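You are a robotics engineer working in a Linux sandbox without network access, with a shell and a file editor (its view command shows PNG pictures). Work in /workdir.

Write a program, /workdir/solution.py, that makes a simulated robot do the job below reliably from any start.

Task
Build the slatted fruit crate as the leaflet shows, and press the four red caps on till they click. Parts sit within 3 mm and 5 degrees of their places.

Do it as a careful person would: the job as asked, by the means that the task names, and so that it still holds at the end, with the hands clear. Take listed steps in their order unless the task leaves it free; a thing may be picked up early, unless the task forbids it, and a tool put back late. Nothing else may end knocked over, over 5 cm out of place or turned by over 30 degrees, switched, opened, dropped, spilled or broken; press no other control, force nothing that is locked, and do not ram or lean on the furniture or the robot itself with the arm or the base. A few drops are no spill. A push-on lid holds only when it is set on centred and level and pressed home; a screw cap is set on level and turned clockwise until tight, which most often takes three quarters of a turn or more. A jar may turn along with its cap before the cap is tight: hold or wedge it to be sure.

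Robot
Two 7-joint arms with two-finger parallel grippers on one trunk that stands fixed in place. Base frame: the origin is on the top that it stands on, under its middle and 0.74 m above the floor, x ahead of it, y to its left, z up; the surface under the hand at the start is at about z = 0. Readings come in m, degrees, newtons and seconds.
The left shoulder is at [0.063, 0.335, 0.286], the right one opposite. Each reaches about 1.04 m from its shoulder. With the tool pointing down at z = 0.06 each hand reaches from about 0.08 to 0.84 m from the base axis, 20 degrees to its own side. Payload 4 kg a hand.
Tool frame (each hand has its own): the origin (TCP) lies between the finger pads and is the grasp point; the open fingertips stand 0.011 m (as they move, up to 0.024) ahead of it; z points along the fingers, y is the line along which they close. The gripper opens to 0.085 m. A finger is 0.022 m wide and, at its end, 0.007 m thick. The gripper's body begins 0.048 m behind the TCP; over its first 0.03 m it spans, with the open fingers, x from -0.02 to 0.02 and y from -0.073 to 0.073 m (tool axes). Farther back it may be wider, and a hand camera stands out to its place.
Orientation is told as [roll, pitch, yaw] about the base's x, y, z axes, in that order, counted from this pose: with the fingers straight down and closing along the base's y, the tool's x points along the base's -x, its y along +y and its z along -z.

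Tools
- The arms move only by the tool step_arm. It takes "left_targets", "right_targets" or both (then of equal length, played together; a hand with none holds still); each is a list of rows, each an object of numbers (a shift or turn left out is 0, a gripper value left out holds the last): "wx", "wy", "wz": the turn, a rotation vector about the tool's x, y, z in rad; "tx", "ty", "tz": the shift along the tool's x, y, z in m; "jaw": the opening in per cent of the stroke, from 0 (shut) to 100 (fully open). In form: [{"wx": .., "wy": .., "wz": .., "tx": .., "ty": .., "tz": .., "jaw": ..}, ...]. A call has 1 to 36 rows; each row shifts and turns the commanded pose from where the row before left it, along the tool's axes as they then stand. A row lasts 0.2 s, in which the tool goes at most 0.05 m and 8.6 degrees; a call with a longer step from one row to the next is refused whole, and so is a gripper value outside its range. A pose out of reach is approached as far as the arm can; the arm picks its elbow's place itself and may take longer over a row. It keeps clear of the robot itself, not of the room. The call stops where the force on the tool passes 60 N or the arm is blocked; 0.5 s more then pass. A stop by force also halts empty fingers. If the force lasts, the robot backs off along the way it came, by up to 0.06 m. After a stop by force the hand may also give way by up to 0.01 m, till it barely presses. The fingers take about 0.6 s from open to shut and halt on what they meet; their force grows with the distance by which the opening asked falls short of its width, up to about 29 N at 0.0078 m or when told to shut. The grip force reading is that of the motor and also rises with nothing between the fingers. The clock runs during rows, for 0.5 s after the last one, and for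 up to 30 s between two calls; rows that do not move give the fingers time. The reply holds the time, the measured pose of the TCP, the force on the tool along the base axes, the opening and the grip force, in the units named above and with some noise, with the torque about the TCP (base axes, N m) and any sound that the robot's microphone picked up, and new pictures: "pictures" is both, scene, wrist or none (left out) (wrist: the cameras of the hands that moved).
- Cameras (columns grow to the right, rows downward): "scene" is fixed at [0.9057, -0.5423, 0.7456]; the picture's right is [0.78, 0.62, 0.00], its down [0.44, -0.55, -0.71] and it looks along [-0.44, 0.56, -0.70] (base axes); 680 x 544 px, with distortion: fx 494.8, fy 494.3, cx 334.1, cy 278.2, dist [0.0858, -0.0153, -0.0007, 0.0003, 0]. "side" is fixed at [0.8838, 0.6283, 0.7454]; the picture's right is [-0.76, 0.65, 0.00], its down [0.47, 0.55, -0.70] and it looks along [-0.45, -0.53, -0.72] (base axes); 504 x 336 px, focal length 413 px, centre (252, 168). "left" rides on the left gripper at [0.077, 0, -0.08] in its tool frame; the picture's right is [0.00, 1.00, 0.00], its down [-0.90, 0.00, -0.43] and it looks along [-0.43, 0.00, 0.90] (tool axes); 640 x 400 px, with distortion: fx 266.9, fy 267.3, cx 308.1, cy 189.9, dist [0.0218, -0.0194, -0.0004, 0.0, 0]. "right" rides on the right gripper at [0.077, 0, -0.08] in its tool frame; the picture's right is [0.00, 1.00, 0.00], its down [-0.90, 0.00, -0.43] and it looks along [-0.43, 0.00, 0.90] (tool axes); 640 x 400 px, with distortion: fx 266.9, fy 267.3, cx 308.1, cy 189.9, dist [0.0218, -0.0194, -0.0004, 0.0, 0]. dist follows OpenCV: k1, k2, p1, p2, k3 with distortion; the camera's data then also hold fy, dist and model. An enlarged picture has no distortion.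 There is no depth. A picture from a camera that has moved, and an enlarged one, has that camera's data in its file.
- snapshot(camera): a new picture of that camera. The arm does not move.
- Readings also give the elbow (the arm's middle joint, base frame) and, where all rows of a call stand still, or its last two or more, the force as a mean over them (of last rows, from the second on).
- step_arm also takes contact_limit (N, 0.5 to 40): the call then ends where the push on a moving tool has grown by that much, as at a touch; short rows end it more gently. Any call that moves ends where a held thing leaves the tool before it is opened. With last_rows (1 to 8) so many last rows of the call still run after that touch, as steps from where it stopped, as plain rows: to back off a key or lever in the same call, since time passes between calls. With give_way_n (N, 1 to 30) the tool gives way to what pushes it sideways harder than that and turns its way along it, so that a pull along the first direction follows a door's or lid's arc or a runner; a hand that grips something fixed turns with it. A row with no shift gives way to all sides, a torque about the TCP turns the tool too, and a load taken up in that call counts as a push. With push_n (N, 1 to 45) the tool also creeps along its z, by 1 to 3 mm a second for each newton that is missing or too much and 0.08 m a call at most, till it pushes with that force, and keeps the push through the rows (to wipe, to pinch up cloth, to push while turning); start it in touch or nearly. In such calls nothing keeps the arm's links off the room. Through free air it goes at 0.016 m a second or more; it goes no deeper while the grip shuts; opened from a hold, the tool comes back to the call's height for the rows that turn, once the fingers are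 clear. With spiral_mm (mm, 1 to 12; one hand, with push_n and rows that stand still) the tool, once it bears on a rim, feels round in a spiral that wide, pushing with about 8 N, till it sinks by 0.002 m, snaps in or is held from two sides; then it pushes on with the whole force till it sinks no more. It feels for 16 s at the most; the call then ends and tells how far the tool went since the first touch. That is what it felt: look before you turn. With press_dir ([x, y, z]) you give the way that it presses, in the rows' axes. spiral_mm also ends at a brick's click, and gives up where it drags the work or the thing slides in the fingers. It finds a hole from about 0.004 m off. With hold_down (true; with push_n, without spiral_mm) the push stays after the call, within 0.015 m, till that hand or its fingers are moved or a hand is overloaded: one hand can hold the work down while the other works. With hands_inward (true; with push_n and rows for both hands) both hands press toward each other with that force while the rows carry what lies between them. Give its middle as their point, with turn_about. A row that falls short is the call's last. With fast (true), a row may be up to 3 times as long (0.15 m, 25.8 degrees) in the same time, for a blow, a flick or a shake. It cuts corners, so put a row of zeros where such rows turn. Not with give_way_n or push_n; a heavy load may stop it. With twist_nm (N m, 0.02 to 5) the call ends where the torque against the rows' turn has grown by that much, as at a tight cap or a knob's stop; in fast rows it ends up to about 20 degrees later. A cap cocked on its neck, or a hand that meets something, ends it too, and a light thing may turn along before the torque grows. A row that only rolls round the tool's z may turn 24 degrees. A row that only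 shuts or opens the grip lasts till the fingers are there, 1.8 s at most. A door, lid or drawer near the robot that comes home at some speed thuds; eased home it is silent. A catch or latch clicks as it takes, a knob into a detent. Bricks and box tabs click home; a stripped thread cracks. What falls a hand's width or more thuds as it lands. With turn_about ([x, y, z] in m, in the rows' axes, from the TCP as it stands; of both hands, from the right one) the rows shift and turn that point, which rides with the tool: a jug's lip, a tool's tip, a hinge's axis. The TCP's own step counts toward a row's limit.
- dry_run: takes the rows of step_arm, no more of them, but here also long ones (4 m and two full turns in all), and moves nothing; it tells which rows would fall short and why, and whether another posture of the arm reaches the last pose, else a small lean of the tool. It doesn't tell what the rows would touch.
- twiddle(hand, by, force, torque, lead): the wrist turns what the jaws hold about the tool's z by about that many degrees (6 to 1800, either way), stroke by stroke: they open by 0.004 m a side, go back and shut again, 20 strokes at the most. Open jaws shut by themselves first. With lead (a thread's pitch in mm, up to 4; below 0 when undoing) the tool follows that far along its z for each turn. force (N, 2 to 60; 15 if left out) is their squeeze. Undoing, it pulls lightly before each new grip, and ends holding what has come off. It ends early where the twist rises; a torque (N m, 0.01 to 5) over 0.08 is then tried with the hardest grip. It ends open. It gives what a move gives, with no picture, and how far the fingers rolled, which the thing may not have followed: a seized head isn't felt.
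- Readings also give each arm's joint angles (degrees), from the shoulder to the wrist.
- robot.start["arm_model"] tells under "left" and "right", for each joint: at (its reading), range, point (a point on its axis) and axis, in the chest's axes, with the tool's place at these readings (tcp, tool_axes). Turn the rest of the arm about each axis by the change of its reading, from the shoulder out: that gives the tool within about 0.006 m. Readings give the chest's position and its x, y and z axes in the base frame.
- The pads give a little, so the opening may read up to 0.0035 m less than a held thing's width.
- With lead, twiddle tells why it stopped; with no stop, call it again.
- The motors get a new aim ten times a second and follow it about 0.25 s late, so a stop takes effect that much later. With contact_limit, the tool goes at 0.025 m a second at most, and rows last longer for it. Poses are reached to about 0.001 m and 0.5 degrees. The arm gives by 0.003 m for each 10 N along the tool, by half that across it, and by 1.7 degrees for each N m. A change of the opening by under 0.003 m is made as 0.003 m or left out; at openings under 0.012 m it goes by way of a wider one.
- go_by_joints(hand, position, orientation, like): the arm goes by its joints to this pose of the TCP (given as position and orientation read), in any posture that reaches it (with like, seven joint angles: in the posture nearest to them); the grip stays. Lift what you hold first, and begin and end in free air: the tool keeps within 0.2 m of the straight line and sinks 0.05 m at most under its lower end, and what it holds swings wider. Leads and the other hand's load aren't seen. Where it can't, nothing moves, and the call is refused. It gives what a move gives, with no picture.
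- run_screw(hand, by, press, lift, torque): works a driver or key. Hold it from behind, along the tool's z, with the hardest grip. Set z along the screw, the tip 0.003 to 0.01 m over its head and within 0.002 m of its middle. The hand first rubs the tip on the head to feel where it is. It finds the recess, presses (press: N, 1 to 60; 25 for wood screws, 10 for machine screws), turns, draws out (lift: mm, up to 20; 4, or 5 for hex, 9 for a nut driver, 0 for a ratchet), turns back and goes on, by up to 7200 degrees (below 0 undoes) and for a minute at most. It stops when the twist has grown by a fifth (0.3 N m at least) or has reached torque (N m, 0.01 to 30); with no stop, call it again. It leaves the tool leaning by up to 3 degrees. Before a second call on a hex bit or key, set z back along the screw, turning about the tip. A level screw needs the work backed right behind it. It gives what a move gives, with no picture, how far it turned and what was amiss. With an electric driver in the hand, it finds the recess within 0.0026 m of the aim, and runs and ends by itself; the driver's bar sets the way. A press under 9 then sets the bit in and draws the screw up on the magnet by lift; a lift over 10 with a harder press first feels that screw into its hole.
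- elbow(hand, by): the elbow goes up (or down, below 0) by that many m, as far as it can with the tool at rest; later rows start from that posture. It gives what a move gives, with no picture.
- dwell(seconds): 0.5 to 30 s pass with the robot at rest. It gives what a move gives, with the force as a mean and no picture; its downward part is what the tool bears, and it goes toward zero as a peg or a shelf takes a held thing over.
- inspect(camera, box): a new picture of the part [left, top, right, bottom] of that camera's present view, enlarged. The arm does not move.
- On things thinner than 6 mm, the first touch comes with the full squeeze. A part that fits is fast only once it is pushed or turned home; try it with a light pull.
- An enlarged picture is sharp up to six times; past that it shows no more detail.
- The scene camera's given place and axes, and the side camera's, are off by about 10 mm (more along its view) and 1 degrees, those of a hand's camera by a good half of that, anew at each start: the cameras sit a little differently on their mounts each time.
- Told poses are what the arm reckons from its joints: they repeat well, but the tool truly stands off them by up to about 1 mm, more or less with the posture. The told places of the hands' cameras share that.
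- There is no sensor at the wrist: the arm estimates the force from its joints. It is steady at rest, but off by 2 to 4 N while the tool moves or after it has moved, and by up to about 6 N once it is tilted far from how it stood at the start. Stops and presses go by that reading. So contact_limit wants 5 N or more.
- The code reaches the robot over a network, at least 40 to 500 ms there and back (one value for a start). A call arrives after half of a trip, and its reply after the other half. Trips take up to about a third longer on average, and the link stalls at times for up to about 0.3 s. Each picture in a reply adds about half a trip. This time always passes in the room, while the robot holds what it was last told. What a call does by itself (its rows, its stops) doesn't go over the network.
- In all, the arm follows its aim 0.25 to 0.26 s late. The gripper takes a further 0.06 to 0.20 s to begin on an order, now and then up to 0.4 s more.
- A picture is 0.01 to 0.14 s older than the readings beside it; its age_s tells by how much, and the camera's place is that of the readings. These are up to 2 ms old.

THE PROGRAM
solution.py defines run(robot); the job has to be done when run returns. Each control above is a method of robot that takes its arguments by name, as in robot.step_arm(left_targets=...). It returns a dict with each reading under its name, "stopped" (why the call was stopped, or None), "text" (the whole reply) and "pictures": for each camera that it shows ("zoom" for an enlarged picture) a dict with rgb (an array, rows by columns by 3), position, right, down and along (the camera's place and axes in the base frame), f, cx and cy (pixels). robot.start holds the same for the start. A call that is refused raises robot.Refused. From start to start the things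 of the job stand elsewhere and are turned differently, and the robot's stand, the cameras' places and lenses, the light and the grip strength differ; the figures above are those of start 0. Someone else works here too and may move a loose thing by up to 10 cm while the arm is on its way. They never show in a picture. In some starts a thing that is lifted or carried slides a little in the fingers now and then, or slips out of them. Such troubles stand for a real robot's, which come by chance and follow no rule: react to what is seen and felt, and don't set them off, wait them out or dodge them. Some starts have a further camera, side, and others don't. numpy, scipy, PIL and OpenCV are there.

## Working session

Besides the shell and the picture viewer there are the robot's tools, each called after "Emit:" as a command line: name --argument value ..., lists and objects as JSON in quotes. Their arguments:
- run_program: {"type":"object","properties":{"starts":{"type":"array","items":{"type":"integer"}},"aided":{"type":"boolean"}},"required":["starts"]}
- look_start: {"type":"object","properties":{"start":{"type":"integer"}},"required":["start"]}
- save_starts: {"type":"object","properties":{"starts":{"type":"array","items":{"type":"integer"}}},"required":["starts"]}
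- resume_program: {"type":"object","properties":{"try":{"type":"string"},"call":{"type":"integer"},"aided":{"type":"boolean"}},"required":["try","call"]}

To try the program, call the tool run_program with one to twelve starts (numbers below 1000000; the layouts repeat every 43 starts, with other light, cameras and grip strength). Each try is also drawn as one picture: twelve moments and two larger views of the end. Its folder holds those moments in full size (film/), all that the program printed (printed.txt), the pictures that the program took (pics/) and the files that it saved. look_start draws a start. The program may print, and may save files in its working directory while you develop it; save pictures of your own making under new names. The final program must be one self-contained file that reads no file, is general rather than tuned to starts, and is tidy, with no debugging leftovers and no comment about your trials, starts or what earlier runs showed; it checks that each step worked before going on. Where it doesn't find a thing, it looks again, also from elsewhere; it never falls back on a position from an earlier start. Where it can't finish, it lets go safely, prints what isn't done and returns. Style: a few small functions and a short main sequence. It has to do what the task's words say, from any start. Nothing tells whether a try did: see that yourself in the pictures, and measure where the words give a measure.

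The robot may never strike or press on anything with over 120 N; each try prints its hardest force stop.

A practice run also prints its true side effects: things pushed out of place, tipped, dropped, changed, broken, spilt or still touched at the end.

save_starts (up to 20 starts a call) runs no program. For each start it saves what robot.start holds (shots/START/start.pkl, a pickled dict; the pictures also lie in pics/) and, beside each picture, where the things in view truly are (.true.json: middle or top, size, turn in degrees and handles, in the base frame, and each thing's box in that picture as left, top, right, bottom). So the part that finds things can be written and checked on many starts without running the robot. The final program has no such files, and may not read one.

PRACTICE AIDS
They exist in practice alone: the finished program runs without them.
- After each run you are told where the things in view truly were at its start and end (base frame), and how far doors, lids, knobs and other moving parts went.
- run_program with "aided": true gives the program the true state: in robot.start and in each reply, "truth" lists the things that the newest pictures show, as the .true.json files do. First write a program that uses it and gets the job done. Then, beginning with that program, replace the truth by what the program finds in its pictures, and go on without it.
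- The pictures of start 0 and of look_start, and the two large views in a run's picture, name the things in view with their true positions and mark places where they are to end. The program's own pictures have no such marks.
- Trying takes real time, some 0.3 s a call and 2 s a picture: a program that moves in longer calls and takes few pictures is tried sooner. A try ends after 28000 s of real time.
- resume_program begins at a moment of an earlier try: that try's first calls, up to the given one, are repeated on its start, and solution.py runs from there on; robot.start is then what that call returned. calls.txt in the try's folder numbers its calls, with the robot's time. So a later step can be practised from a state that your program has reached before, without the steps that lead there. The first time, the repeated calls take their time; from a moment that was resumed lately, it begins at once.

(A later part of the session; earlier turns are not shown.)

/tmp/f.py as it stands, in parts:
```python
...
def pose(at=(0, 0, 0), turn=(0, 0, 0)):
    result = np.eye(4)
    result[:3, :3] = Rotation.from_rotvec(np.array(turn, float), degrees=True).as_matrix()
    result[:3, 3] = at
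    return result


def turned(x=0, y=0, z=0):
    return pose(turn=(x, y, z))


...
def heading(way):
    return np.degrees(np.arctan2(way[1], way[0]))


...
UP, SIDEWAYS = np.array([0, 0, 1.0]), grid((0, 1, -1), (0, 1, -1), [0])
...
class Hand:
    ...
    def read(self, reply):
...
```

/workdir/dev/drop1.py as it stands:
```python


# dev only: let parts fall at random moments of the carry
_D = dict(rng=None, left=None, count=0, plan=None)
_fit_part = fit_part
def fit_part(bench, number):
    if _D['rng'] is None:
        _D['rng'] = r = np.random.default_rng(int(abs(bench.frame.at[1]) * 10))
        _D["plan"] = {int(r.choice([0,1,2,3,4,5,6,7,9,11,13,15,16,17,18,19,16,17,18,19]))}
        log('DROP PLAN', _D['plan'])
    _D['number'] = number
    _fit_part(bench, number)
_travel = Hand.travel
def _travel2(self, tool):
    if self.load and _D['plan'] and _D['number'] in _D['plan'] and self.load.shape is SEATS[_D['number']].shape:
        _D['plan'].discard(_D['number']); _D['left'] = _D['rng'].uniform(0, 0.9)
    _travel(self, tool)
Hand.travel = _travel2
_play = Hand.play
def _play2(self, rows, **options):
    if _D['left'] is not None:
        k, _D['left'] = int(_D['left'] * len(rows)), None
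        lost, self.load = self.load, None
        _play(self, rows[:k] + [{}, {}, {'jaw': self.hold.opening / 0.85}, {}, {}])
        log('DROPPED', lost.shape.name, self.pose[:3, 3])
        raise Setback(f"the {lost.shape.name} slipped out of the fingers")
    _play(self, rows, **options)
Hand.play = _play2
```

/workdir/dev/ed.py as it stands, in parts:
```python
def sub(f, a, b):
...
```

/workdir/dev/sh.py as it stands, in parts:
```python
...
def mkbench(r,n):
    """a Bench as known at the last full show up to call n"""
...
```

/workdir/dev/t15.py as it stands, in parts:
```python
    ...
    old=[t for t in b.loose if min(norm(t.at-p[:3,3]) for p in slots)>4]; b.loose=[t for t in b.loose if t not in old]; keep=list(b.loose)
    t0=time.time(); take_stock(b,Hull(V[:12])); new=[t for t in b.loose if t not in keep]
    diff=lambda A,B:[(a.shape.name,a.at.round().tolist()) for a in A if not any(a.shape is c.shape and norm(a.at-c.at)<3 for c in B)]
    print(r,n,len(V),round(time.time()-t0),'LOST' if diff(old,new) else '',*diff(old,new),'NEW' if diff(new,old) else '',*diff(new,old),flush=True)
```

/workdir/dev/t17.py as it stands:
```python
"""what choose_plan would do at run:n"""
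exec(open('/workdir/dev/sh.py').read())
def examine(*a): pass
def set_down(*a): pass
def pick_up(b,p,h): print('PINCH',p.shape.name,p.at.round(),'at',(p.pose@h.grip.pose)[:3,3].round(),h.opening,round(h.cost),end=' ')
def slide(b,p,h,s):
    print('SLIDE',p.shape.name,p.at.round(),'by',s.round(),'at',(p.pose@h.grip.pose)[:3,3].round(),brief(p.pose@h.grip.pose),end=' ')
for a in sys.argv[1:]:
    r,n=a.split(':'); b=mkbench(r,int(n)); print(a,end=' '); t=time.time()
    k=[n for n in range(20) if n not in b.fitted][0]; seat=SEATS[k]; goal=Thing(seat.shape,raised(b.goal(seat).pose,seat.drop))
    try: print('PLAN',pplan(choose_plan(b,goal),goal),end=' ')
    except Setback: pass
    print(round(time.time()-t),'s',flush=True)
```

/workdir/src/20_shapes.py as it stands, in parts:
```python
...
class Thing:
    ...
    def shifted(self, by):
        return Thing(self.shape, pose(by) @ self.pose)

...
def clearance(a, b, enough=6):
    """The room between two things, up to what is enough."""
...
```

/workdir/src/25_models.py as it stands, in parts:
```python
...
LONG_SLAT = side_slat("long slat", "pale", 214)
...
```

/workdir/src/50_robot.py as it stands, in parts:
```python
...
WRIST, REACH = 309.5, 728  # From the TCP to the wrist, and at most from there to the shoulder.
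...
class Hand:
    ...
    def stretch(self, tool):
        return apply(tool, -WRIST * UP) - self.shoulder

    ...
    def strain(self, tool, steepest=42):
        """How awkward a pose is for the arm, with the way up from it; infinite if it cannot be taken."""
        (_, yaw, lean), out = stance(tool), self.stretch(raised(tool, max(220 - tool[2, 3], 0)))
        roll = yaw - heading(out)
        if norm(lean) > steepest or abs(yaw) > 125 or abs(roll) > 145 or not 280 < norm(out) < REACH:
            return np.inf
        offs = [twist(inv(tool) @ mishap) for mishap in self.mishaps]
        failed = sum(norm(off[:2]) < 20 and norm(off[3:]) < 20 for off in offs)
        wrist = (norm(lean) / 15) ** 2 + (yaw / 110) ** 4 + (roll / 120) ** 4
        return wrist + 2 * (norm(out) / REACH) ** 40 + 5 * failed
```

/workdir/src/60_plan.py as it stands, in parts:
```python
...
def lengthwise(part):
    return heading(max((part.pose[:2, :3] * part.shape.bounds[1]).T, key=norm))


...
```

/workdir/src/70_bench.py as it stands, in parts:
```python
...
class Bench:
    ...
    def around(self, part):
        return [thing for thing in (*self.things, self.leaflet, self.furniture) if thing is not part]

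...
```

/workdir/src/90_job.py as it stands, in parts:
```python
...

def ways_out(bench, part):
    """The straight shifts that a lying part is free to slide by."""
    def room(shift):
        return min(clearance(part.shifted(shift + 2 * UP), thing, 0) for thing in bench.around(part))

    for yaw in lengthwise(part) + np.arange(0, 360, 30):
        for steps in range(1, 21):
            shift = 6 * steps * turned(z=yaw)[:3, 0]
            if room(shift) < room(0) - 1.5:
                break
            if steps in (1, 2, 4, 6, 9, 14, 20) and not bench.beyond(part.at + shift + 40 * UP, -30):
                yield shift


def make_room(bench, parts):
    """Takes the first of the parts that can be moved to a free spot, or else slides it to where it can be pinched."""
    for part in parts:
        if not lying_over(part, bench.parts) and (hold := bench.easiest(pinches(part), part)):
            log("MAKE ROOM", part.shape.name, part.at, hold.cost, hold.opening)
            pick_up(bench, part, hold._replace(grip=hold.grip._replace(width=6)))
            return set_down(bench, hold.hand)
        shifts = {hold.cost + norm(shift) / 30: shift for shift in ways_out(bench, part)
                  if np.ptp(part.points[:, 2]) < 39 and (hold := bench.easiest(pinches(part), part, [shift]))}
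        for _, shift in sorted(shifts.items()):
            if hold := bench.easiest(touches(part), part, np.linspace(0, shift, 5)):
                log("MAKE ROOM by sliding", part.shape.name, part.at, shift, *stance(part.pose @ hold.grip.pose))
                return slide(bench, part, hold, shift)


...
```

```bash
cd /workdir && cat dev/sh.py && python3 dev/sh.py 032_start96 615; ./L 032_start96 590 640 | head -50
```

```text
"""sh.py run n [n ...] : overlays of the shows made at these call numbers -> v/a.png"""
exec(open('/workdir/dev/lib.py').read())
def shows(run):
    f=open(run+'/shows.pkl','rb')
    while True:
        try: yield pickle.load(f)
        except EOFError: return
def rundir(r): return sorted(glob.glob('/workdir/runs/*'+r))[-1]
def picmap(run):
    ns=[int(l.split()[0]) for l in open(run+'/calls.txt') if 'inspect' in l]
    return dict(zip(ns,sorted(glob.glob(run+'/pics/*_zoom.png'),key=lambda f:int(os.path.basename(f).split('_')[0]))))
def mkviews(run,s):
    pm=picmap(run); V=[]
    for n,P,white,state in s['views']:
        j=json.load(open(pm[n][:-3]+'json')); pic=dict(rgb=cv2.imread(pm[n])[...,::-1],f=j.get('f',j.get('fx')),cx=j['cx'],cy=j['cy'])
        V.append(View(pic,P,white,[Thing(gripper(round(w),b),p) for p,w,b in state]))
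    return V,[Thing(SH[n],p) for n,p in s['things']],[Thing(SH[n],p) for n,p in s['others']]
def get(r,n,tag=None):
    run=rundir(r); return mkviews(run,[s for s in shows(run) if s['n']<=n and tag in (None,s['tag'])][-1])
def sheet(ims,cols,out='/workdir/v/a.png',scale=1):
    h=max(i.shape[0] for i in ims);w=max(i.shape[1] for i in ims);rows=[]
    for k in range(0,len(ims),cols):
        r=ims[k:k+cols];h=max(i.shape[0] for i in r);R=np.zeros((h,w*cols,3),np.uint8)
        for c,i in enumerate(r):R[:i.shape[0],c*w:c*w+i.shape[1]]=i
        rows.append(R)
    cv2.imwrite(out,cv2.resize(np.vstack(rows),None,fx=scale,fy=scale,interpolation=cv2.INTER_AREA))
if __name__=='__main__' and sys.argv[0].endswith('sh.py'):
    ims=[]
    for n in sys.argv[2:]:
        V,T,O=get(sys.argv[1],int(n))
        for v in V:
            im=overlay(v,T,1,O); cv2.putText(im,n,(4,16),0,.6,(0,255,255),2); ims.append(im)
    sheet(ims,min(len(ims),int(os.environ.get('C',2))),scale=float(os.environ.get('S',1)))
def mkbench(r,n):
    """a Bench as known at the last full show up to call n"""
    run=rundir(r); s=[s for s in shows(run) if s['n']<=n and len(s['things'])+len(s['others'])>20][-1]
    T=[Thing(SH[k],p) for k,p in s['things']+s['others']]
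    b=Bench.__new__(Bench); st=Stub(int(run.split('start')[-1])%43); b.hands=[Hand(st,'right',-1),Hand(st,'left',1)]
    b.frame=[t for t in T if t.shape is FRAME][0]; b.trays=[t for t in T if 'tray' in t.shape.name]; b.fitted={}; b.loose=[]; b.clicked={}
    for t in T:
        if t.shape in GRIPS:
            k=[k for k,seat in enumerate(SEATS) if sits(b,t,seat)]
            if k: b.fitted[k[0]]=t
            else: b.loose.append(t)
    cf=run+'/leaflet.npy'
    if not os.path.exists(cf):
        V,T,O=mkviews(run,[s for s in shows(run) if s['tag']=='survey'][0]); h=Hull.__new__(Hull); h.views=V[:12]; h.labels=[Hull.sure_labels(v) for v in h.views]
        np.save(cf,find_leaflet(h,T,(b.extent[0,0],b.frame.at[1],0)).pose)
    b.leaflet=Thing(LEAFLET,np.load(cf))
    return b
def pplan(p,goal):
    return p and (round(float(p.cost),1),p.part.at,[(h.hand.name,h.opening,round(float(h.cost),1),brief(t.pose@h.grip.pose)) for h,t in ((p.first,p.part),(p.last,goal))])
[594] sight long slat slip [0.28 -0.16 -0.04 0.05 -0.03 -0.08] [0.88 0.69 0.65 0.89]
[597] sight long slat slip [0.12 -0.17 -0.11 0.12 -0.16 -0.09] [0.76 0.73 0.79 0.9 ]
[599] lower 7 [-0.11 -0.19 0.1 ] [0.3 0.5 0.1]
[600] lower 37.64 [0.13 0.49 -1.44] [1.1 1.2 2.9]
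[609] check 0 0.67 [-0.32 0.19 0.17 0.01 -0.03 -0.23]
[609] check 1 0.73 [0.03 -0.06 0.28 0.21 -0.02 -0.05]
[609] check 2 0.76 [-0.18 -0.24 0.25 -0.18 -0.03 0.2 ]
[609] check 3 0.9 [-0.05 -0.44 0.12 -0.1 -0.01 0.07]
[609] check 4 0.84 [-0.04 -0.42 -0.02 -0.34 -0.33 0.04]
[609] check 5 0.76 [0.03 -0.33 0.01 -0.09 0.05 -2.07]
[609] check 6 0.69 [0.74 -0.17 -0.22 0.12 -0.45 -0.27]
[609] check 7 0.71 [0.35 -0.37 -0.11 -0.05 0.2 -0.24]
[609] check 8 0.97 [-0.27 0.53 0.17 0.29 -0.18 0.08]
[609] check 9 0.96 [-0.47 0.18 -0.02 -0.13 -0.32 0.01]
[609] check 10 0.97 [-0.1 -1.1 0.17 -0.31 -0.01 -0.1 ]
[609] check 11 0.97 [0.31 -0.85 0.02 0.64 0.1 0.06]
[609] check 12 0.76 [-0.83 0.34 0.43 0.72 -0. -0.23]
[609] check 13 0.92 [-0.81 -1.03 0.08 -0.8 -0.19 -0.18]
[609] check 14 0.78 [-0.06 -0.6 0.53 -0.41 -0.07 -0.04]
[615] recognise long slat 0.95 [462.85 -231.96 8.15] [0.19 0.98 -0.12]
[615] MAKE ROOM by sliding long slat [462.85 -231.96 8.15] [-45. -21. 0.] [462.85 -231.96 39.38] 79.41 [-0. -0.]
[616] jaw right 0.0 [2.4 0.3 -0.4]
[619] lower 16 [0.01 0.1 -1.9 ] [2.2 -0.2 2.6]
[619] slid [463.1 -231.7 35.1] [2.2 -0.2 2.6]
[620] SETBACK there is no way to get a long slat to its seat
[634] calibrate right [-5.14 7.24 1.02 0.2 0.29 0.19] 0.75
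```

```bash
cd /workdir && cat src/30_vision.py src/40_search.py
```

```text
# ---------------------------------------------------------------- measuring in pictures

# Colours as log(red / green) and log(green / blue) against the table top, lit and shaded.
HUES = {"table": [(0, 0), (0.14, 0.06), (-0.03, 0.1)], "blue": [(-0.28, -0.3), (-0.4, -0.15)],
        "green": [(-0.5, 0.43)], "pale": [(0.13, 0.28), (0.2, 0.45), (0.25, 0.65)],
        "brown": [(0.36, 0.42), (0.45, 0.65), (0.55, 0.95)], "red": [(1.0, 0.1)]}
LABEL = {name: k for k, name in enumerate([*HUES, "black"])}
LIKENESS = np.array([[1 if a == b else 0.4 * ({a, b} == {"pale", "brown"}) for a in LABEL] for b in LABEL])
SURE = 0.5  # A thing is taken to be there when this share of its outline is seen.


class View:
    """An undistorted picture, its camera's pose, a colour label per pixel and the hands in it."""

    def __init__(self, picture, place, white=1, hands=()):
        self.pose, self.hands = place, hands
        self.f, self.centre = picture["f"], np.array([picture["cx"], picture["cy"]]) - 0.3
        self.image = ((picture["rgb"] + 4.0) / white).astype(np.float32)
        self.size = np.array(self.image.shape[1::-1])
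        smooth = cv2.GaussianBlur(self.image, (0, 0), 0.9)
        red, green, blue = np.log(smooth).transpose(2, 0, 1)
        off = [np.min([(red - green - a) ** 2 + 0.5 * (green - blue - b) ** 2 for a, b in hues], 0)
               for hues in HUES.values()]
        self.labels = np.argmin(off, 0).astype(np.uint8)
        self.labels[(smooth.max(2) < 0.4) & (self.labels == LABEL["table"])] = LABEL["black"]

    @property
    def eye(self):
        return self.pose[:3, 3]

    def project(self, points):
        local = apply(inv(self.pose), points)
        return self.f * local[..., :2] / np.maximum(local[..., 2:], 1) + self.centre

    def shows(self, points, others=()):
        pixels = self.project(points)
        seen = ((pixels > 3) & (pixels < self.size - 4)).all(-1)
        for thing in (*self.hands, *others):
            if seen.any():
                seen[seen] = ~thing.hides(self.eye, points[seen], slack=0 if thing in self.hands else 3)
        return seen

    def index(self, pixels):
        u, v = np.moveaxis(np.clip(np.rint(pixels), 0, self.size - 1).astype(int), -1, 0)
        return v, u

    def pixels(self, points):
        """The index of the pixels in which any of the points are seen."""
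        return self.index(self.project(points[self.shows(points)]))

    def covered(self, things):
        """A mask of the pixels that the things fill."""
        mask = np.zeros_like(self.labels)
        for thing in things:
            for corners in self.project(apply(thing.pose, thing.shape.box_corners)):
                cv2.fillConvexPoly(mask, cv2.convexHull(np.rint(corners).astype(np.int32)), 1)
        return cv2.dilate(mask, np.ones((5, 5))) > 0

    def table_colour(self):
        pixels = self.image[self.pixels(grid(*WORK_SPACE[:2], [0]))]
        plain = (pixels.min(1) > 0.62 * pixels.max(1)) & (pixels.sum(1) > np.median(pixels.sum(1)))
        return np.median(pixels[plain], 0)


def visible_edges(view, thing, others):
    """The thing's edge points that the view shows: place, way across the edge, and whether on the outline."""
    shape, turn = thing.shape, thing.pose[:3, :3]
    points, m, n = thing.points, shape.edges[:, 1] @ turn.T, shape.edges[:, 2] @ turn.T
    ray, outside = unit(view.eye - points), points + 0.25 * (m + n)
    facing = (dot(m, ray) > 0.03).astype(int) + (dot(n, ray) > 0.03)
    keep = (facing == 1) | ((facing == 2) & (dot(m, n) < 0.5))
    keep[keep] = view.shows(outside[keep], [other for other in others if other is not thing])
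    keep[keep] = ~thing.hides(view.eye, outside[keep])
    points, m, n, ray, outline = points[keep], m[keep], n[keep], ray[keep], facing[keep] == 1
    across = unit(np.cross(np.cross(m, n), ray))
    across *= np.where(dot(across, m + n) < 0, -1, 1)[:, None]
    core = points - shape.bevel * (m + n) / (1 + dot(m, n))[:, None]
    return core + shape.bevel * np.where(outline[:, None], across, unit(m + n)), across, outline


class Scan:
    """The colour steps that a view shows within some reach (mm) across a thing's edges."""

    def __init__(self, view, thing, others, reach):
        self.view, self.thing = view, thing
        self.points, self.across, self.outline = visible_edges(view, thing, others)
        self.offsets = self.strength = np.zeros((0, 1))
        pixels = view.project(self.points)
        normal = unit((self.across @ view.pose[:3, :3])[:, :2])
        self.scale = dot(view.project(self.points + 0.1 * self.across) - pixels, normal) * 10
        if len(pixels):
            self.find_steps(pixels, normal, reach)

    def find_steps(self, pixels, normal, reach):
        half, inside = int(min(reach * np.median(self.scale), 90)) + 6, min(0.4, 1 / reach)
        line = pixels[:, None] + np.arange(-half, half + 1)[:, None] * normal[:, None]
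        along = normal[:, None, ::-1] * (1, -1) * np.clip(0.3 * self.scale, 0.6, 3)[:, None, None]
        profile = np.mean([cv2.remap(self.view.image, (line + k * along).astype(np.float32), None, cv2.INTER_LINEAR,
                                     borderMode=cv2.BORDER_REPLICATE) for k in range(-2, 3)], 0)
        slope = norm(ndimage.gaussian_filter1d(profile, 1.2, 1, order=1), axis=2)
        before, here, after = slope[:, 2:-4], slope[:, 3:-3], slope[:, 4:-2]
        contrast = (here / (norm(profile[:, 3:-3], axis=2) + 0.15)) ** 2
        own = LIKENESS[LABEL[self.thing.shape.colour], self.view.labels[self.view.index(line)]]
        inner, outer = own[:, :-6], own[:, 6:]
        fitting = np.where(self.outline[:, None], inner * (1 - (1 - inside) * outer), inside * np.maximum(inner, outer))
        strength = ((here > before) & (here >= after)) * contrast / (contrast + 0.02 ** 2) * (inside / 10 + fitting)
        between = np.clip(0.5 * (before - after) / np.minimum(before - 2 * here + after, -1e-9), -1, 1)
        offsets = (np.arange(3 - half, half - 2) + between) / self.scale[:, None]
        best = np.argsort(-strength, axis=1)[:, :5]
        self.offsets, self.strength = (np.take_along_axis(a, best, 1) for a in (offsets, strength))

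    def levers(self, about):
        """How far each edge point moves across its edge for a shift and turn in the given axes."""
        across = self.across @ about[:3, :3]
        return np.c_[across, np.radians(np.cross(apply(inv(about), self.points), across))]

    def match(self, moved, spread):
        """For each edge point, the offset of the likeliest step, its weight and its spread."""
        spread = np.hypot(spread, 0.7 / self.scale)
        weights = self.strength * np.exp(-0.5 * ((self.offsets - moved[:, None]) / spread[:, None]) ** 2)
        best = np.arange(len(weights)), weights.argmax(1)
        return self.offsets[best], weights[best], spread


class Freedom:
    """Things or views whose poses may be off by one shift and turn, in the given axes or each in its own."""

    def __init__(self, members, shift, turn, axes=None):
        self.members, self.axes = members, axes
        self.doubt = np.r_[np.ones(3) * shift, np.ones(3) * turn]

    def about(self, member):
        return member.pose if self.axes is None else self.axes

    def levers(self, scan):
        if scan.view in self.members:
            return -scan.levers(self.about(scan.view))
        return scan.levers(self.about(scan.thing)) * (scan.thing in self.members)

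    def move(self, change):
        for member in self.members:
            member.pose = self.about(member) @ pose(change[:3], change[3:]) @ inv(self.about(member)) @ member.pose


def solve(scans, freedoms, off, spreads):
    """The changes of the freedoms, already off their expected values, that lay the edges on the steps."""
    levers = [np.hstack([freedom.levers(scan) for freedom in freedoms]) for scan in scans]
    prior = 10 / np.concatenate([freedom.doubt for freedom in freedoms]) ** 2
    change = np.zeros(len(prior))
    for spread in spreads:
        normal, pull = np.diag(prior), -prior * off
        for scan, lever in zip(scans, levers):
            offset, weight, width = scan.match(lever @ change, spread)
            weighted = lever.T * weight / np.minimum(width, 1) ** 2
            normal, pull = normal + weighted @ lever, pull + weighted @ offset
        change = np.linalg.solve(normal, pull)
    return change


def adjust(things, views, freedoms, others=(), reach=4):
    """Moves the freedoms till the things' edges, which may be off by the reach, agree with the views."""
    rounds, off = 2 + (reach > 2) + (reach > 5), np.zeros(6 * len(freedoms))
    covers = {*things, *others}
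    for spreads in np.geomspace(reach / 2, 0.15, 4 * rounds).reshape(rounds, 4):
        scans = [Scan(view, thing, covers, 2 * spreads[0]) for view in views for thing in things]
        change = solve([scan for scan in scans if len(scan.points)], freedoms, off, spreads)
        off += change
        for freedom, own in zip(freedoms, change.reshape(-1, 6)):
            freedom.move(own)


def agreement(thing, views, others=(), spread=0.5, inner=False):
    """The share of the thing's visible outline, and inner edges if asked, that the views show where expected."""
    found = []
    for view in views:
        scan = Scan(view, thing, others, 2 * spread)
        found += list(scan.match(np.zeros(len(scan.points)), spread)[1][scan.outline | inner] > 0.2)
    return sum(found) / (len(found) + 2)


def fit(thing, views, others=(), reach=4):
    adjust([thing], views, [Freedom([thing], reach, 3 * reach)], others, reach)
    return agreement(thing, views, others)


# ---------------------------------------------------------------- finding things

CELL = 3
WORK_SPACE = np.arange(270, 830, CELL), np.arange(-690, 690, CELL), np.arange(1, 150, CELL)
ORIGIN = np.array([axis[0] for axis in WORK_SPACE])
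# Ways in which a thing may stand: the axes along which, and those about which, it is free.
FLAT, UPRIGHT, ANYHOW = np.array([[(1, 1, 0), (0, 0, 1)], [(1, 1, 1), (0, 0, 1)], [(1, 1, 1), (1, 1, 1)]])


class Hull:
    """The cells over the table that the views do not see through, and the colours in which they are seen."""

    def __init__(self, views):
        self.views, self.labels = views, [self.sure_labels(view) for view in views]
        self.layers = [self.carve(grid(*WORK_SPACE[:2], [z]).astype(np.int16)) for z in WORK_SPACE[2]]

    def carve(self, cells):
        through = np.zeros(len(cells))
        for view, labels in zip(self.views, self.labels):
            through += labels[view.index(view.project(cells))] == LABEL["table"]
            cells, through = cells[through < 2], through[through < 2]
        return cells

    @staticmethod
    def sure_labels(view):
        table = view.labels == LABEL["table"]
        unsure = view.covered(view.hands) | (table & ~ndimage.binary_erosion(table, np.ones((3, 3))))
        return np.where(np.pad(~unsure[1:-1, 1:-1], 1), view.labels, LABEL["black"])

    def field(self, colour, known=()):
        """For each cell, how far the views agree that it holds something of the colour that is not yet known."""
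        field, votes = np.zeros([len(axis) for axis in WORK_SPACE], np.float32), {}
        for view, labels in zip(self.views, self.labels):
            own, explained = labels == LABEL[colour], view.covered([k for k in known if k.shape.colour == colour])
            ground = ~own & np.isin(labels, (LABEL["table"], LABEL["blue"]))
            votes[view] = np.dstack([own & ~explained, own & explained, labels != LABEL["black"], ground])
        for cells in self.layers:
            new, old, seen, ground = sum(votes[view][view.index(view.project(cells))] for view in self.views).T
            share = (new + old / 5) / (seen + 1) * (new + old >= min(2, len(self.views)))
            field[tuple(((cells - ORIGIN) // CELL).T)] = share * 0.4 ** ground
        return field


def seeds(shape, field, probes, free, random, count=20000):
    """Random poses, most of them lying square, that have a point of the shape in a well filled cell."""
    turns = random.uniform(0, 360, (count, 3)) * free[1]
    turns[:count // 2, :2] = turns[:count // 2, :2] // 90 * 90
    turns = Rotation.from_euler("xyz", turns, degrees=True).as_matrix()
    layers = field[:, :, :int(shape.bounds[1, 2] // CELL)] if free is FLAT else field
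    cells = np.argwhere(layers >= 0.5 * layers.max()) * CELL + ORIGIN
    return (random.choice(cells, count) - dot(turns, random.choice(probes, (count, 1)))) * free[0], turns


def search(shape, field, free):
    """The pose in which the shape lies most fully within the field, by many random climbs."""
    random = np.random.default_rng(int(field.sum()))
    probes = random.permutation(shape.inner)[:80]
    arms = np.sqrt(dot(probes, probes)[:, None] - probes ** 2).max(0)

    def scores(at, turns):
        points = at[:, None] + probes @ turns.transpose(0, 2, 1)
        return ndimage.map_coordinates(field, np.moveaxis((points - ORIGIN) / CELL, -1, 0), order=1).mean(1)

    at, turns = seeds(shape, field, probes, free, random)
    score = np.hstack([scores(*some) for some in zip(np.split(at, 20), np.split(turns, 20))])
    for count, step in ((1500, 8), (300, 4), (60, 2), (10, 1)):
        at, turns, score = (a[np.argsort(-score)[:count]] for a in (at, turns, score))
        for _ in range(30):
            shift, turn = random.normal(0, step, (2, count, 3)) * random.integers(2, size=(2, count, 3)) * free[:, None]
            tried = at + dot(turns, shift[:, None]), turns @ Rotation.from_rotvec(turn / arms).as_matrix()
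            new = scores(*tried)
            better = new > score
            at[better], turns[better], score[better] = tried[0][better], tried[1][better], new[better]
    return pose(at[score.argmax()], Rotation.from_matrix(turns[score.argmax()]).as_rotvec(degrees=True))


def flat_freedom(things, shift, rise=0.001):
    return Freedom(things, (shift, shift, rise), (0.001, 0.001, shift / 2), things[0].pose)


def find_tray(hull, known):
    """The board and fittings of a tray that is not yet known, and the slats that are in its slots."""
    blue, pale, tries = hull.field("blue", known), hull.field("pale", known), []
    places = [search(POST_TRAY.board, blue + share * pale, FLAT) for share in (0.5, 0.4, 0.6, 0.3)]
    for y, place, model, yaw in product((0, 25, -25), places, (WOOD_TRAY, POST_TRAY), (0, 180)):
        things = [Thing(shape, place @ pose((0, y, 0), yaw * UP)) for shape in (model.board, model.fittings)]
        for reach in (30, 6):
            adjust(things[:1], hull.views, [flat_freedom(things, reach)], known, reach)
        tries.append((sum(agreement(thing, hull.views, known) for thing in things), model, things))
        if tries[-1][0] > 1.15:
            break
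    _, model, things = max(tries, key=lambda t: t[0])
    slats = [Thing(shape, things[0].pose @ slot) for shape, slot in model.slots]
    log("tray", things[0].shape.name, things[0].at, np.array([t[0] for t in tries]))
    return things, [slat for slat in slats if fit(slat, hull.views, known + things + slats) > SURE]


def find_leaflet(hull, known, behind):
    """The leaflet, with some room before it: it leans back where the views agree best on its coloured print."""
    plain = [LABEL[colour] for colour in ("table", "blue", "black")]
    inks = {view: ~np.isin(labels, plain) & ~view.covered(known) for view, labels in zip(hull.views, hull.labels)}
    sheet, place = apply(turned(y=-30), grid([0], range(-190, 191, 5), range(10, 240, 5))), pose(behind)

    def pairs(place):
        seen = sum(ink[view.index(view.project(apply(place, sheet)))] for view, ink in inks.items())
        return seen @ (seen - 1)

    for axes in ((range(-80, 1, 3), [0], range(-16, 17, 2)), ([0], range(-200, 201, 4), [0])):
        place = max((place @ pose((x, y, 0), yaw * UP) for x, y, yaw in product(*axes)), key=pairs)
    return Thing(LEAFLET, place @ pose((3, 0, 0), (0, -25, 0)))


def best_fit(part, places, fitter):
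    """Fits the part from each of the poses, keeps the best outcome and tells how well that agrees."""
    outcomes = []
    for part.pose in places:
        outcomes.append((fitter(), part.pose))
    score, part.pose = max(outcomes, key=lambda outcome: outcome[0])
    return score


def on_its_peg(part):
    return part.shape is POST and part.pose[2, 2] < -0.95


def right_way_round(cap, view, known):
    """Above zero where the view shows the cap's plain top or its dark hole on the side that the model has it."""
    facing = unit(apply(inv(cap.pose), view.eye))[2]
    points = apply(cap.pose, grid((-8, 0, 8), (-8, 0, 8), [7 * np.sign(facing)]))
    shades = view.image[view.index(view.project(points))].sum(1)
    return facing * view.shows(points, known)[4] * (shades[4] / np.median(shades) - 0.8)


def recognise(part, views, known):
    """Fits the part, also in the poses that look much like its own, and tells how well it agrees."""
    def fitter():
        return fit(part, views, known, reach=10) + agreement(part, views, known, inner=True) - on_its_peg(part)

    best_fit(part, [part.pose @ change for change in (pose(), *LOOK_ALIKE[part.shape])], fitter)
    if part.shape is CAP and sum(right_way_round(part, view, known) for view in views) < 0:
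        part.pose = part.pose @ turned(x=180)
    log("recognise", part.shape.name, agreement(part, views, known), part.at, part.pose[:3, 2])
    return fit(part, views, known)


def can_be(part, views, known):
    """Whether the part is seen from two sides, and neither floats in the air nor lies within a known thing."""
    within = max(np.mean(thing.gap(apply(part.pose, part.shape.inner)) < 0) for thing in known)
    aloft = min(part.points[:, 2].min(), *(clearance(part, thing, 40) for thing in known))
    return within < 0.2 and aloft < 40 and sum(view.shows(part.points).mean() for view in views) > 1.8


def damp(field, where, by):
    cells = np.argwhere(field > 0)
    field[tuple(cells[where(cells * CELL + ORIGIN)].T)] *= by


def find_part(shape, hull, known, beyond):
    """A part of the shape that is neither among the known things nor beyond the table, if there is one."""
    whole, found = hull.field(shape.colour, known), {SURE: None}
    damp(whole, lambda cells: beyond(cells, 20), 0)
    clumps, _ = ndimage.label(whole > 0.25)
    furniture = 1 + np.flatnonzero(np.bincount(clumps[:, :, -1].flat)[1:] > 200)
    whole[np.isin(clumps, furniture)] = 0
    ways = [(free, whole.copy()) for free in {POST: (UPRIGHT, ANYHOW), CAP: (UPRIGHT,)}.get(shape, (ANYHOW,))]
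    for tries, (free, field) in product(range(7), ways):
        rough = Thing(shape, search(shape, field, free))
        part = Thing(shape, rough.pose)
        score = recognise(part, hull.views, known)
        if can_be(part, hull.views, known) and not beyond(part.at, 5):
            found[score] = part
        if max(found) > 0.7:
            break
        damp(field, lambda cells: rough.gap(cells) < 2 + 2 * tries, 0.6)
    return found[max(found)]
```

View /workdir/v/a.png

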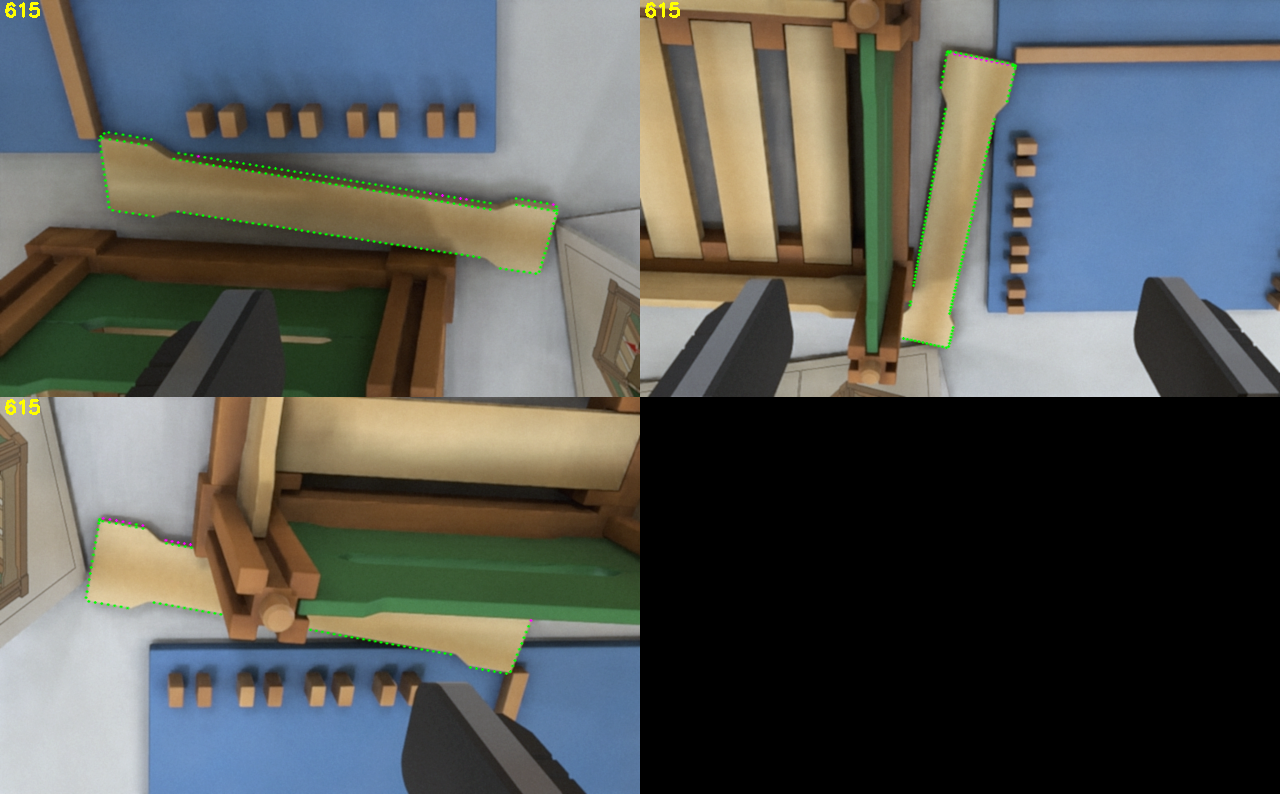

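```bash
cd /workdir && export OMP_NUM_THREADS=1 && cat > dev/t23.py <<'E'
exec(open('/workdir/dev/sh.py').read())
r,n=sys.argv[1].split(':'); b=mkbench(r,int(n))
part=[p for p in b.loose if p.shape is LONG_SLAT][0]
print(part.at, lengthwise(part), b.frame.at, heading(b.frame.pose[:3,0]))
def room(shift): return min((round(float(clearance(part.shifted(shift + 2 * UP), thing, 0)),1),thing.shape.name) for thing in b.around(part))
print(room(0))
for yaw in lengthwise(part)+np.arange(0,360,10):
    out=[]
    for s in range(1,21):
        sh=6*s*turned(z=yaw)[:3,0]; rm=room(sh)
        if rm[0]<room(0)[0]-1.5: break
    print(round(yaw),s*6,rm)
E
python3 dev/t23.py 032_start96:615
```

```text
[ 462.85 -231.96    8.15] -10.594662777426812 [516.2  -80.25  -0.  ] 86.56624650937223
(-1.7, 'leaflet')
-11 30 (-4.3, 'frame')
-1 30 (-4.1, 'frame')
9 12 (-3.7, 'frame')
19 12 (-4.2, 'frame')
29 6 (-3.6, 'frame')
39 6 (-4.0, 'frame')
49 6 (-4.3, 'frame')
59 6 (-4.2, 'frame')
69 6 (-4.2, 'frame')
79 6 (-4.3, 'frame')
89 6 (-4.3, 'frame')
99 6 (-4.3, 'frame')
109 6 (-4.3, 'frame')
119 6 (-4.3, 'leaflet')
129 6 (-4.4, 'leaflet')
139 6 (-5.1, 'leaflet')
149 6 (-5.6, 'leaflet')
159 6 (-5.5, 'leaflet')
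169 6 (-6.0, 'leaflet')
179 6 (-5.7, 'leaflet')
189 6 (-5.5, 'leaflet')
199 6 (-5.4, 'leaflet')
209 6 (-5.2, 'leaflet')
219 6 (-4.5, 'leaflet')
229 6 (-3.6, 'leaflet')
239 12 (-4.6, 'leaflet')
249 18 (-4.2, 'leaflet')
259 24 (-3.5, 'wood tray fittings')
269 54 (-3.4, 'wood tray')
279 24 (-3.3, 'wood tray fittings')
289 18 (-3.8, 'wood tray fittings')
299 12 (-3.8, 'wood tray fittings')
309 12 (-3.6, 'wood tray fittings')
319 18 (-3.8, 'wood tray fittings')
329 6 (-3.5, 'wood tray fittings')
339 18 (-3.7, 'wood tray fittings')
```

```bash
cd /workdir && export OMP_NUM_THREADS=1 && cat dev/ed.py && python3 - <<'E'
exec(open('/workdir/dev/ed.py').read())
s=open('/workdir/src/90_job.py').read()
if 'def ways_out(bench, part, give)' not in s:
    s=s.replace('''def ways_out(bench, part):
    """The straight shifts that a lying part is free to slide by."""''','''def ways_out(bench, part, give):
    """The straight shifts that a lying part can slide by, if it gives way by so much to what it brushes."""''')
    s=s.replace("if room(shift) < room(0) - 1.5:","if room(shift) < room(0) - give:")
    s=s.replace("    for part in parts:\n        if not lying_over","    for give, part in product((1.5, 4), parts):\n        if not lying_over")
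    s=s.replace("ways_out(bench, part)\n","ways_out(bench, part, give)\n")
    open('/workdir/src/90_job.py','w').write(s)
E
./mk dev/drop1.py; timeout 500 python3 dev/t17.py 032_start96:615
```

```text
def sub(f, a, b):
    f='/workdir/src/'+f if '/' not in f else f
    s=open(f).read()
    if a not in s:
        print('ALREADY' if b in s else 'MISSING', f, a[:60].replace('\n','|')); return
    if b and a in b and b in s: print('ALREADY',f); return
    assert s.count(a)==1,('ambiguous',a)
    open(f,'w').write(s.replace(a,b))

def between(f,a,b,new):
    f='/workdir/src/'+f; s=open(f).read(); i=s.index(a); j=s.index(b,i) if b else len(s); open(f,'w').write(s[:i]+new+s[j:])
032_start96:615 SLIDE long slat [ 463. -232.    8.] by [ -7. -35.   0.] at [ 550. -248.   42.] -10/15 95 s
```

```bash
cd /workdir && cat dev/hooks.py; ls dev; ls runs | tail -20; sed -n 605,616p runs/032_start96/calls.txt | cut -c1-150
```

```text
import pickle as _pk, time as _time, traceback as _tb
np.set_printoptions(precision=2, suppress=True, linewidth=220, legacy='1.25')
_S = dict(n=0, t=0, f=None)
def log(*a):
    print(f"[{_S['n']} {_S['t']:.0f}s]", *[round(float(x), 2) if isinstance(x, float) else x for x in a], file=_S['f'], flush=True)
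def show(tag, views, things, others=()):
    pack = lambda ts: [(t.shape.name, t.pose.copy()) for t in ts]
    _pk.dump(dict(n=_S['n'], tag=tag, things=pack(things), others=pack([t for t in others if t not in things]),
                  views=[(v.n, v.pose.copy(), v.white, v.state) for v in views]), _S['p']); _S['p'].flush()
class _Robot:
    def __init__(s, robot): s.r, s.start, s.Refused = robot, robot.start, robot.Refused
    def __getattr__(s, name):
        def call(**kw):
            r = getattr(s.r, name)(**kw); _S['n'] += 1; _S['t'] = r.get('t', _S['t'])
            if 'left_joint angles' in r: print(_S['n'], *r['left_joint angles'], *r['right_joint angles'], *r['left_position'], *r['right_position'], *r['left_elbow'], *r['right_elbow'], file=_S['j'], flush=True)
            extra = [l for l in r['text'].split('\n') if not l.startswith(('left', 'right', 'chest', 't:', 'stopped'))]
            if name != 'inspect' and (r['stopped'] or extra): log('  reply', (r['stopped'] or '').split(';')[0].replace('the force on the tool changed by as much as was asked','contact'), *extra)
            return r
        return call
_look = Camera.look
def _look2(self, points=None):
    v = _look(self, points); v.n, v.white = _S['n'], self.white
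    v.state = [(h.pose.copy(), h.width, h is not self.carrier) for h in self.hands]
    return v
Camera.look = _look2
_jaw = Hand.jaw
def _jaw2(self, w):
    _jaw(self, w)
    if w == 0: log('  jaw', self.name, self.width, self.force)
    elif abs(self.width - w) > 1: log('  JAW OFF', self.name, w, self.width)
Hand.jaw = _jaw2
_init = Setback.__init__
def _init2(self, *a): _init(self, *a); log('SETBACK', *a)
Setback.__init__ = _init2
_run = run
def run(robot):
    _S['f'], _S['p'] = open('log.txt', 'w'), open('shows.pkl', 'wb'); t = _time.time(); _S['j'] = open('joints.txt', 'w')
    try: _run(_Robot(robot))
    except Exception as e: log(_tb.format_exc()); print('CRASH', repr(e)[:150])
    log('end', round(_time.time() - t), 'real s; cpu', round(_time.process_time()))
E.pkl
M.pkl
base0.py
base1.py
base2.py
drop.py
drop1.py
ed.py
gather.py
hooks.py
known1.pkl
known13.pkl
known14.pkl
known16.pkl
known23.pkl
known29.pkl
known3.pkl
known7.pkl
known8.pkl
lib.py
m1.py
m2.py
meas.py
names.py
sh.py
stop4.py
t1.py
t10.py
t11.py
t12.py
t13.py
t14.py
t15.py
t16.py
t17.py
t18.py
t19.py
t2.py
t20.py
t21.py
t22.py
t23.py
t3.py
t4.py
t5.py
t6.py
t7.py
t8.py
t9.py
x1.py
x2.py
x3.py
x4.py
x5.py
030_start87
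030_start89
030_start90
030_start91
030_start92
030_start93
030_start94
031_start90
032_start100
032_start101
032_start103
032_start104
032_start105
032_start89
032_start90
032_start95
032_start96
032_start97
032_start98
032_start99
605 1435.5 s inspect
606 1439.4 s step_arm
607 1439.5 s inspect
608 1443.4 s step_arm
609 1443.5 s inspect
610 1448.5 s step_arm
611 1448.7 s inspect
612 1452.5 s step_arm
613 1452.7 s inspect
614 1456.5 s step_arm
615 1456.7 s inspect
616 1464.8 s step_arm
```

```bash
cd /workdir && export OMP_NUM_THREADS=1 && python3 - <<'E'
exec(open('/workdir/dev/ed.py').read())
sub('50_robot.py','''        roll = yaw - heading(out)
        if norm(lean) > steepest or abs(yaw) > 125 or abs(roll) > 145 or not 280 < norm(out) < REACH:''',
'''        roll, cramped = yaw - heading(out), norm(out) < 280 or norm(self.stretch(tool)) < 250
        if norm(lean) > steepest or abs(yaw) > 125 or abs(roll) > 145 or cramped or norm(out) > REACH:''')
E
./mk dev/drop1.py; cat dev/lib.py | head -20
(timeout 560 python3 dev/t15.py 0 032_start95:485 032_start99:697 032_start96:640 > /tmp/a.txt 2>&1 &) ; timeout 560 python3 dev/t15.py 0 032_start100:60 032_start101:60 032_start103:60 032_start104:60 032_start105:60 032_start89:60 032_start90:60 032_start97:60 032_start98:60; cat /tmp/a.txt
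```

```text
import pickle,sys,time,glob,json,os
for f in sorted(glob.glob('/workdir/src/*.py')): exec(compile(open(f).read(),f,'exec'))
sys.path.insert(0,'/workdir')
from mont import mont
from tools_list import things as true_things
np.set_printoptions(precision=2,suppress=True,linewidth=200)
def campose(pic):
    T=np.eye(4);T[:3,:3]=Rotation.from_matrix(np.array([pic['right'],pic['down'],pic['along']]).T).as_matrix();T[:3,3]=1000*np.array(pic['position']);return T
def overlay(v,things,s=1,others=()):
    im=cv2.resize(np.clip(v.image[...,::-1]*190,0,255).astype(np.uint8),None,fx=s,fy=s,interpolation=cv2.INTER_CUBIC)
    for t in things:
        sc=Scan(v,t,[*things,*others],1)
        if not len(sc.points): continue
        ok=sc.match(np.zeros(len(sc.points)),.5)[1]>.12
        for p,o in zip(v.project(sc.points),ok): cv2.circle(im,tuple(np.rint(((p+.5)*s-.5)*16).astype(int)),12,(0,255,0) if o else (255,0,255),-1,cv2.LINE_AA,4)
    return im
PAL=np.array([(220,220,220),(200,120,40),(40,160,40),(130,220,240),(30,90,170),(40,40,230),(0,0,0)],np.uint8)
def labels(v): return PAL[v.labels]
def load(s):
    run=sorted(f for f in glob.glob(f'/workdir/runs/*_start{s}/L.pkl'))[-1]
032_start100 60 12 22  
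032_start101 60 12 31 LOST ('floor slat', [428.0, -66.0, 27.0]) NEW ('floor slat', [572.0, -356.0, 24.0])
032_start103 60 12 28 LOST ('floor slat', [516.0, -226.0, 27.0]) NEW ('floor slat', [623.0, -506.0, 20.0])
032_start104 60 12 29 LOST ('floor slat', [460.0, 6.0, 27.0]) NEW ('floor slat', [623.0, -356.0, 20.0])
032_start105 60 12 27 LOST ('floor slat', [479.0, -104.0, 27.0]) NEW ('floor slat', [623.0, -244.0, 21.0])
032_start89 60 12 55 LOST ('floor slat', [488.0, -10.0, 27.0]) NEW ('floor slat', [568.0, -448.0, 20.0])
032_start90 60 12 24 LOST ('floor slat', [504.0, -214.0, 27.0]) NEW ('floor slat', [621.0, -344.0, 20.0])
032_start97 60 12 24 LOST ('floor slat', [500.0, 35.0, 26.0]) NEW ('floor slat', [616.0, -398.0, 23.0])
032_start98 60 12 28  
032_start95 485 27 37  
032_start99 697 27 46  
032_start96 640 12 18 LOST ('long slat', [463.0, -232.0, 8.0]) NEW ('long slat', [510.0, -378.0, 29.0])
```

```bash
cd /workdir && export OMP_NUM_THREADS=1 && sed -i "s/take_stock(b,Hull(V\[:12\]))/take_stock(b,Hull(V[:int(os.environ.get('NV',12))]))/; s/\*diff(new,old),flush/*diff(new,old),'missing',[s.name for s in b.missing()],flush/" dev/t15.py; ./L 032_start95 | grep -E "MISSING|all found|MAKE" | head; ./L 032_start99 | grep -E "MISSING|all found|MAKE" | head;  (NV=27 timeout 560 python3 dev/t15.py 0 032_start95:485 > /tmp/a.txt 2>&1 &) ; NV=27 timeout 560 python3 dev/t15.py 0 032_start99:697; sleep 10; cat /tmp/a.txt; tail -30 runs/032_start95/printed.txt | cut -c1-300
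```

```text
[33] all found []
[334] all found []
[341] MAKE ROOM by sliding post [366.01 228.72 18.12] [-45. 21. 0.] [366.03 228.72 60.11] 82.62 [-0. -0.]
[374] all found []
[381] MAKE ROOM by sliding post [365.95 228.7 17.88] [-45. 21. 0.] [365.96 228.7 59.89] -97.23 [-0. 0.]
[414] all found []
[421] MAKE ROOM by sliding post [337.05 238.19 15.01] [-24. 15. 0.] [367.72 240.85 55.2 ] -8.01 [-14.85 2.09]
[485] MISSING ['post']
[543] MISSING ['post']
[601] MISSING ['post']
[32] all found []
[441] all found []
[550] MAKE ROOM by sliding post [287.08 -196.55 13.31] [-15. -12. 0.] [293.99 -196.65 52.36] -0.91 [0.24 15. ]
[584] all found []
[592] MAKE ROOM by sliding green slat [302.37 -86.72 8.1 ] [-45. -15. 0.] [309.13 -85.24 41.54] 12.37 [-3.21 14.65]
[624] all found []
[632] MAKE ROOM by sliding green slat [303.2 -86.15 3.43] [-24. -33. 0.] [308.84 -85.02 32.75] 11.88 [-2.51 12.46]
[697] MISSING ['post']
[755] MISSING ['post']
[813] MISSING ['post']
032_start99 697 27 84 LOST ('green slat', [281.0, -115.0, 4.0]) NEW ('green slat', [283.0, -116.0, 7.0]) missing ['post']
032_start95 485 27 79   missing ['post']
Setback: the post slipped out of the fingers
Setback: there is no way to get a post to its seat
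Setback: there is no way to get a post to its seat
Setback: there is no way to get a post to its seat
Setback: there is no way to get a post to its seat
Setback: there is no way to get a post to its seat
Setback: there is no way to get a post to its seat
Setback: there is no way to get a post to its seat
Not done: 1 of the 4 posts
Not done: 4 of the 4 green slats
Not done: 4 of the 4 long slats
Not done: 4 of the 4 caps
```

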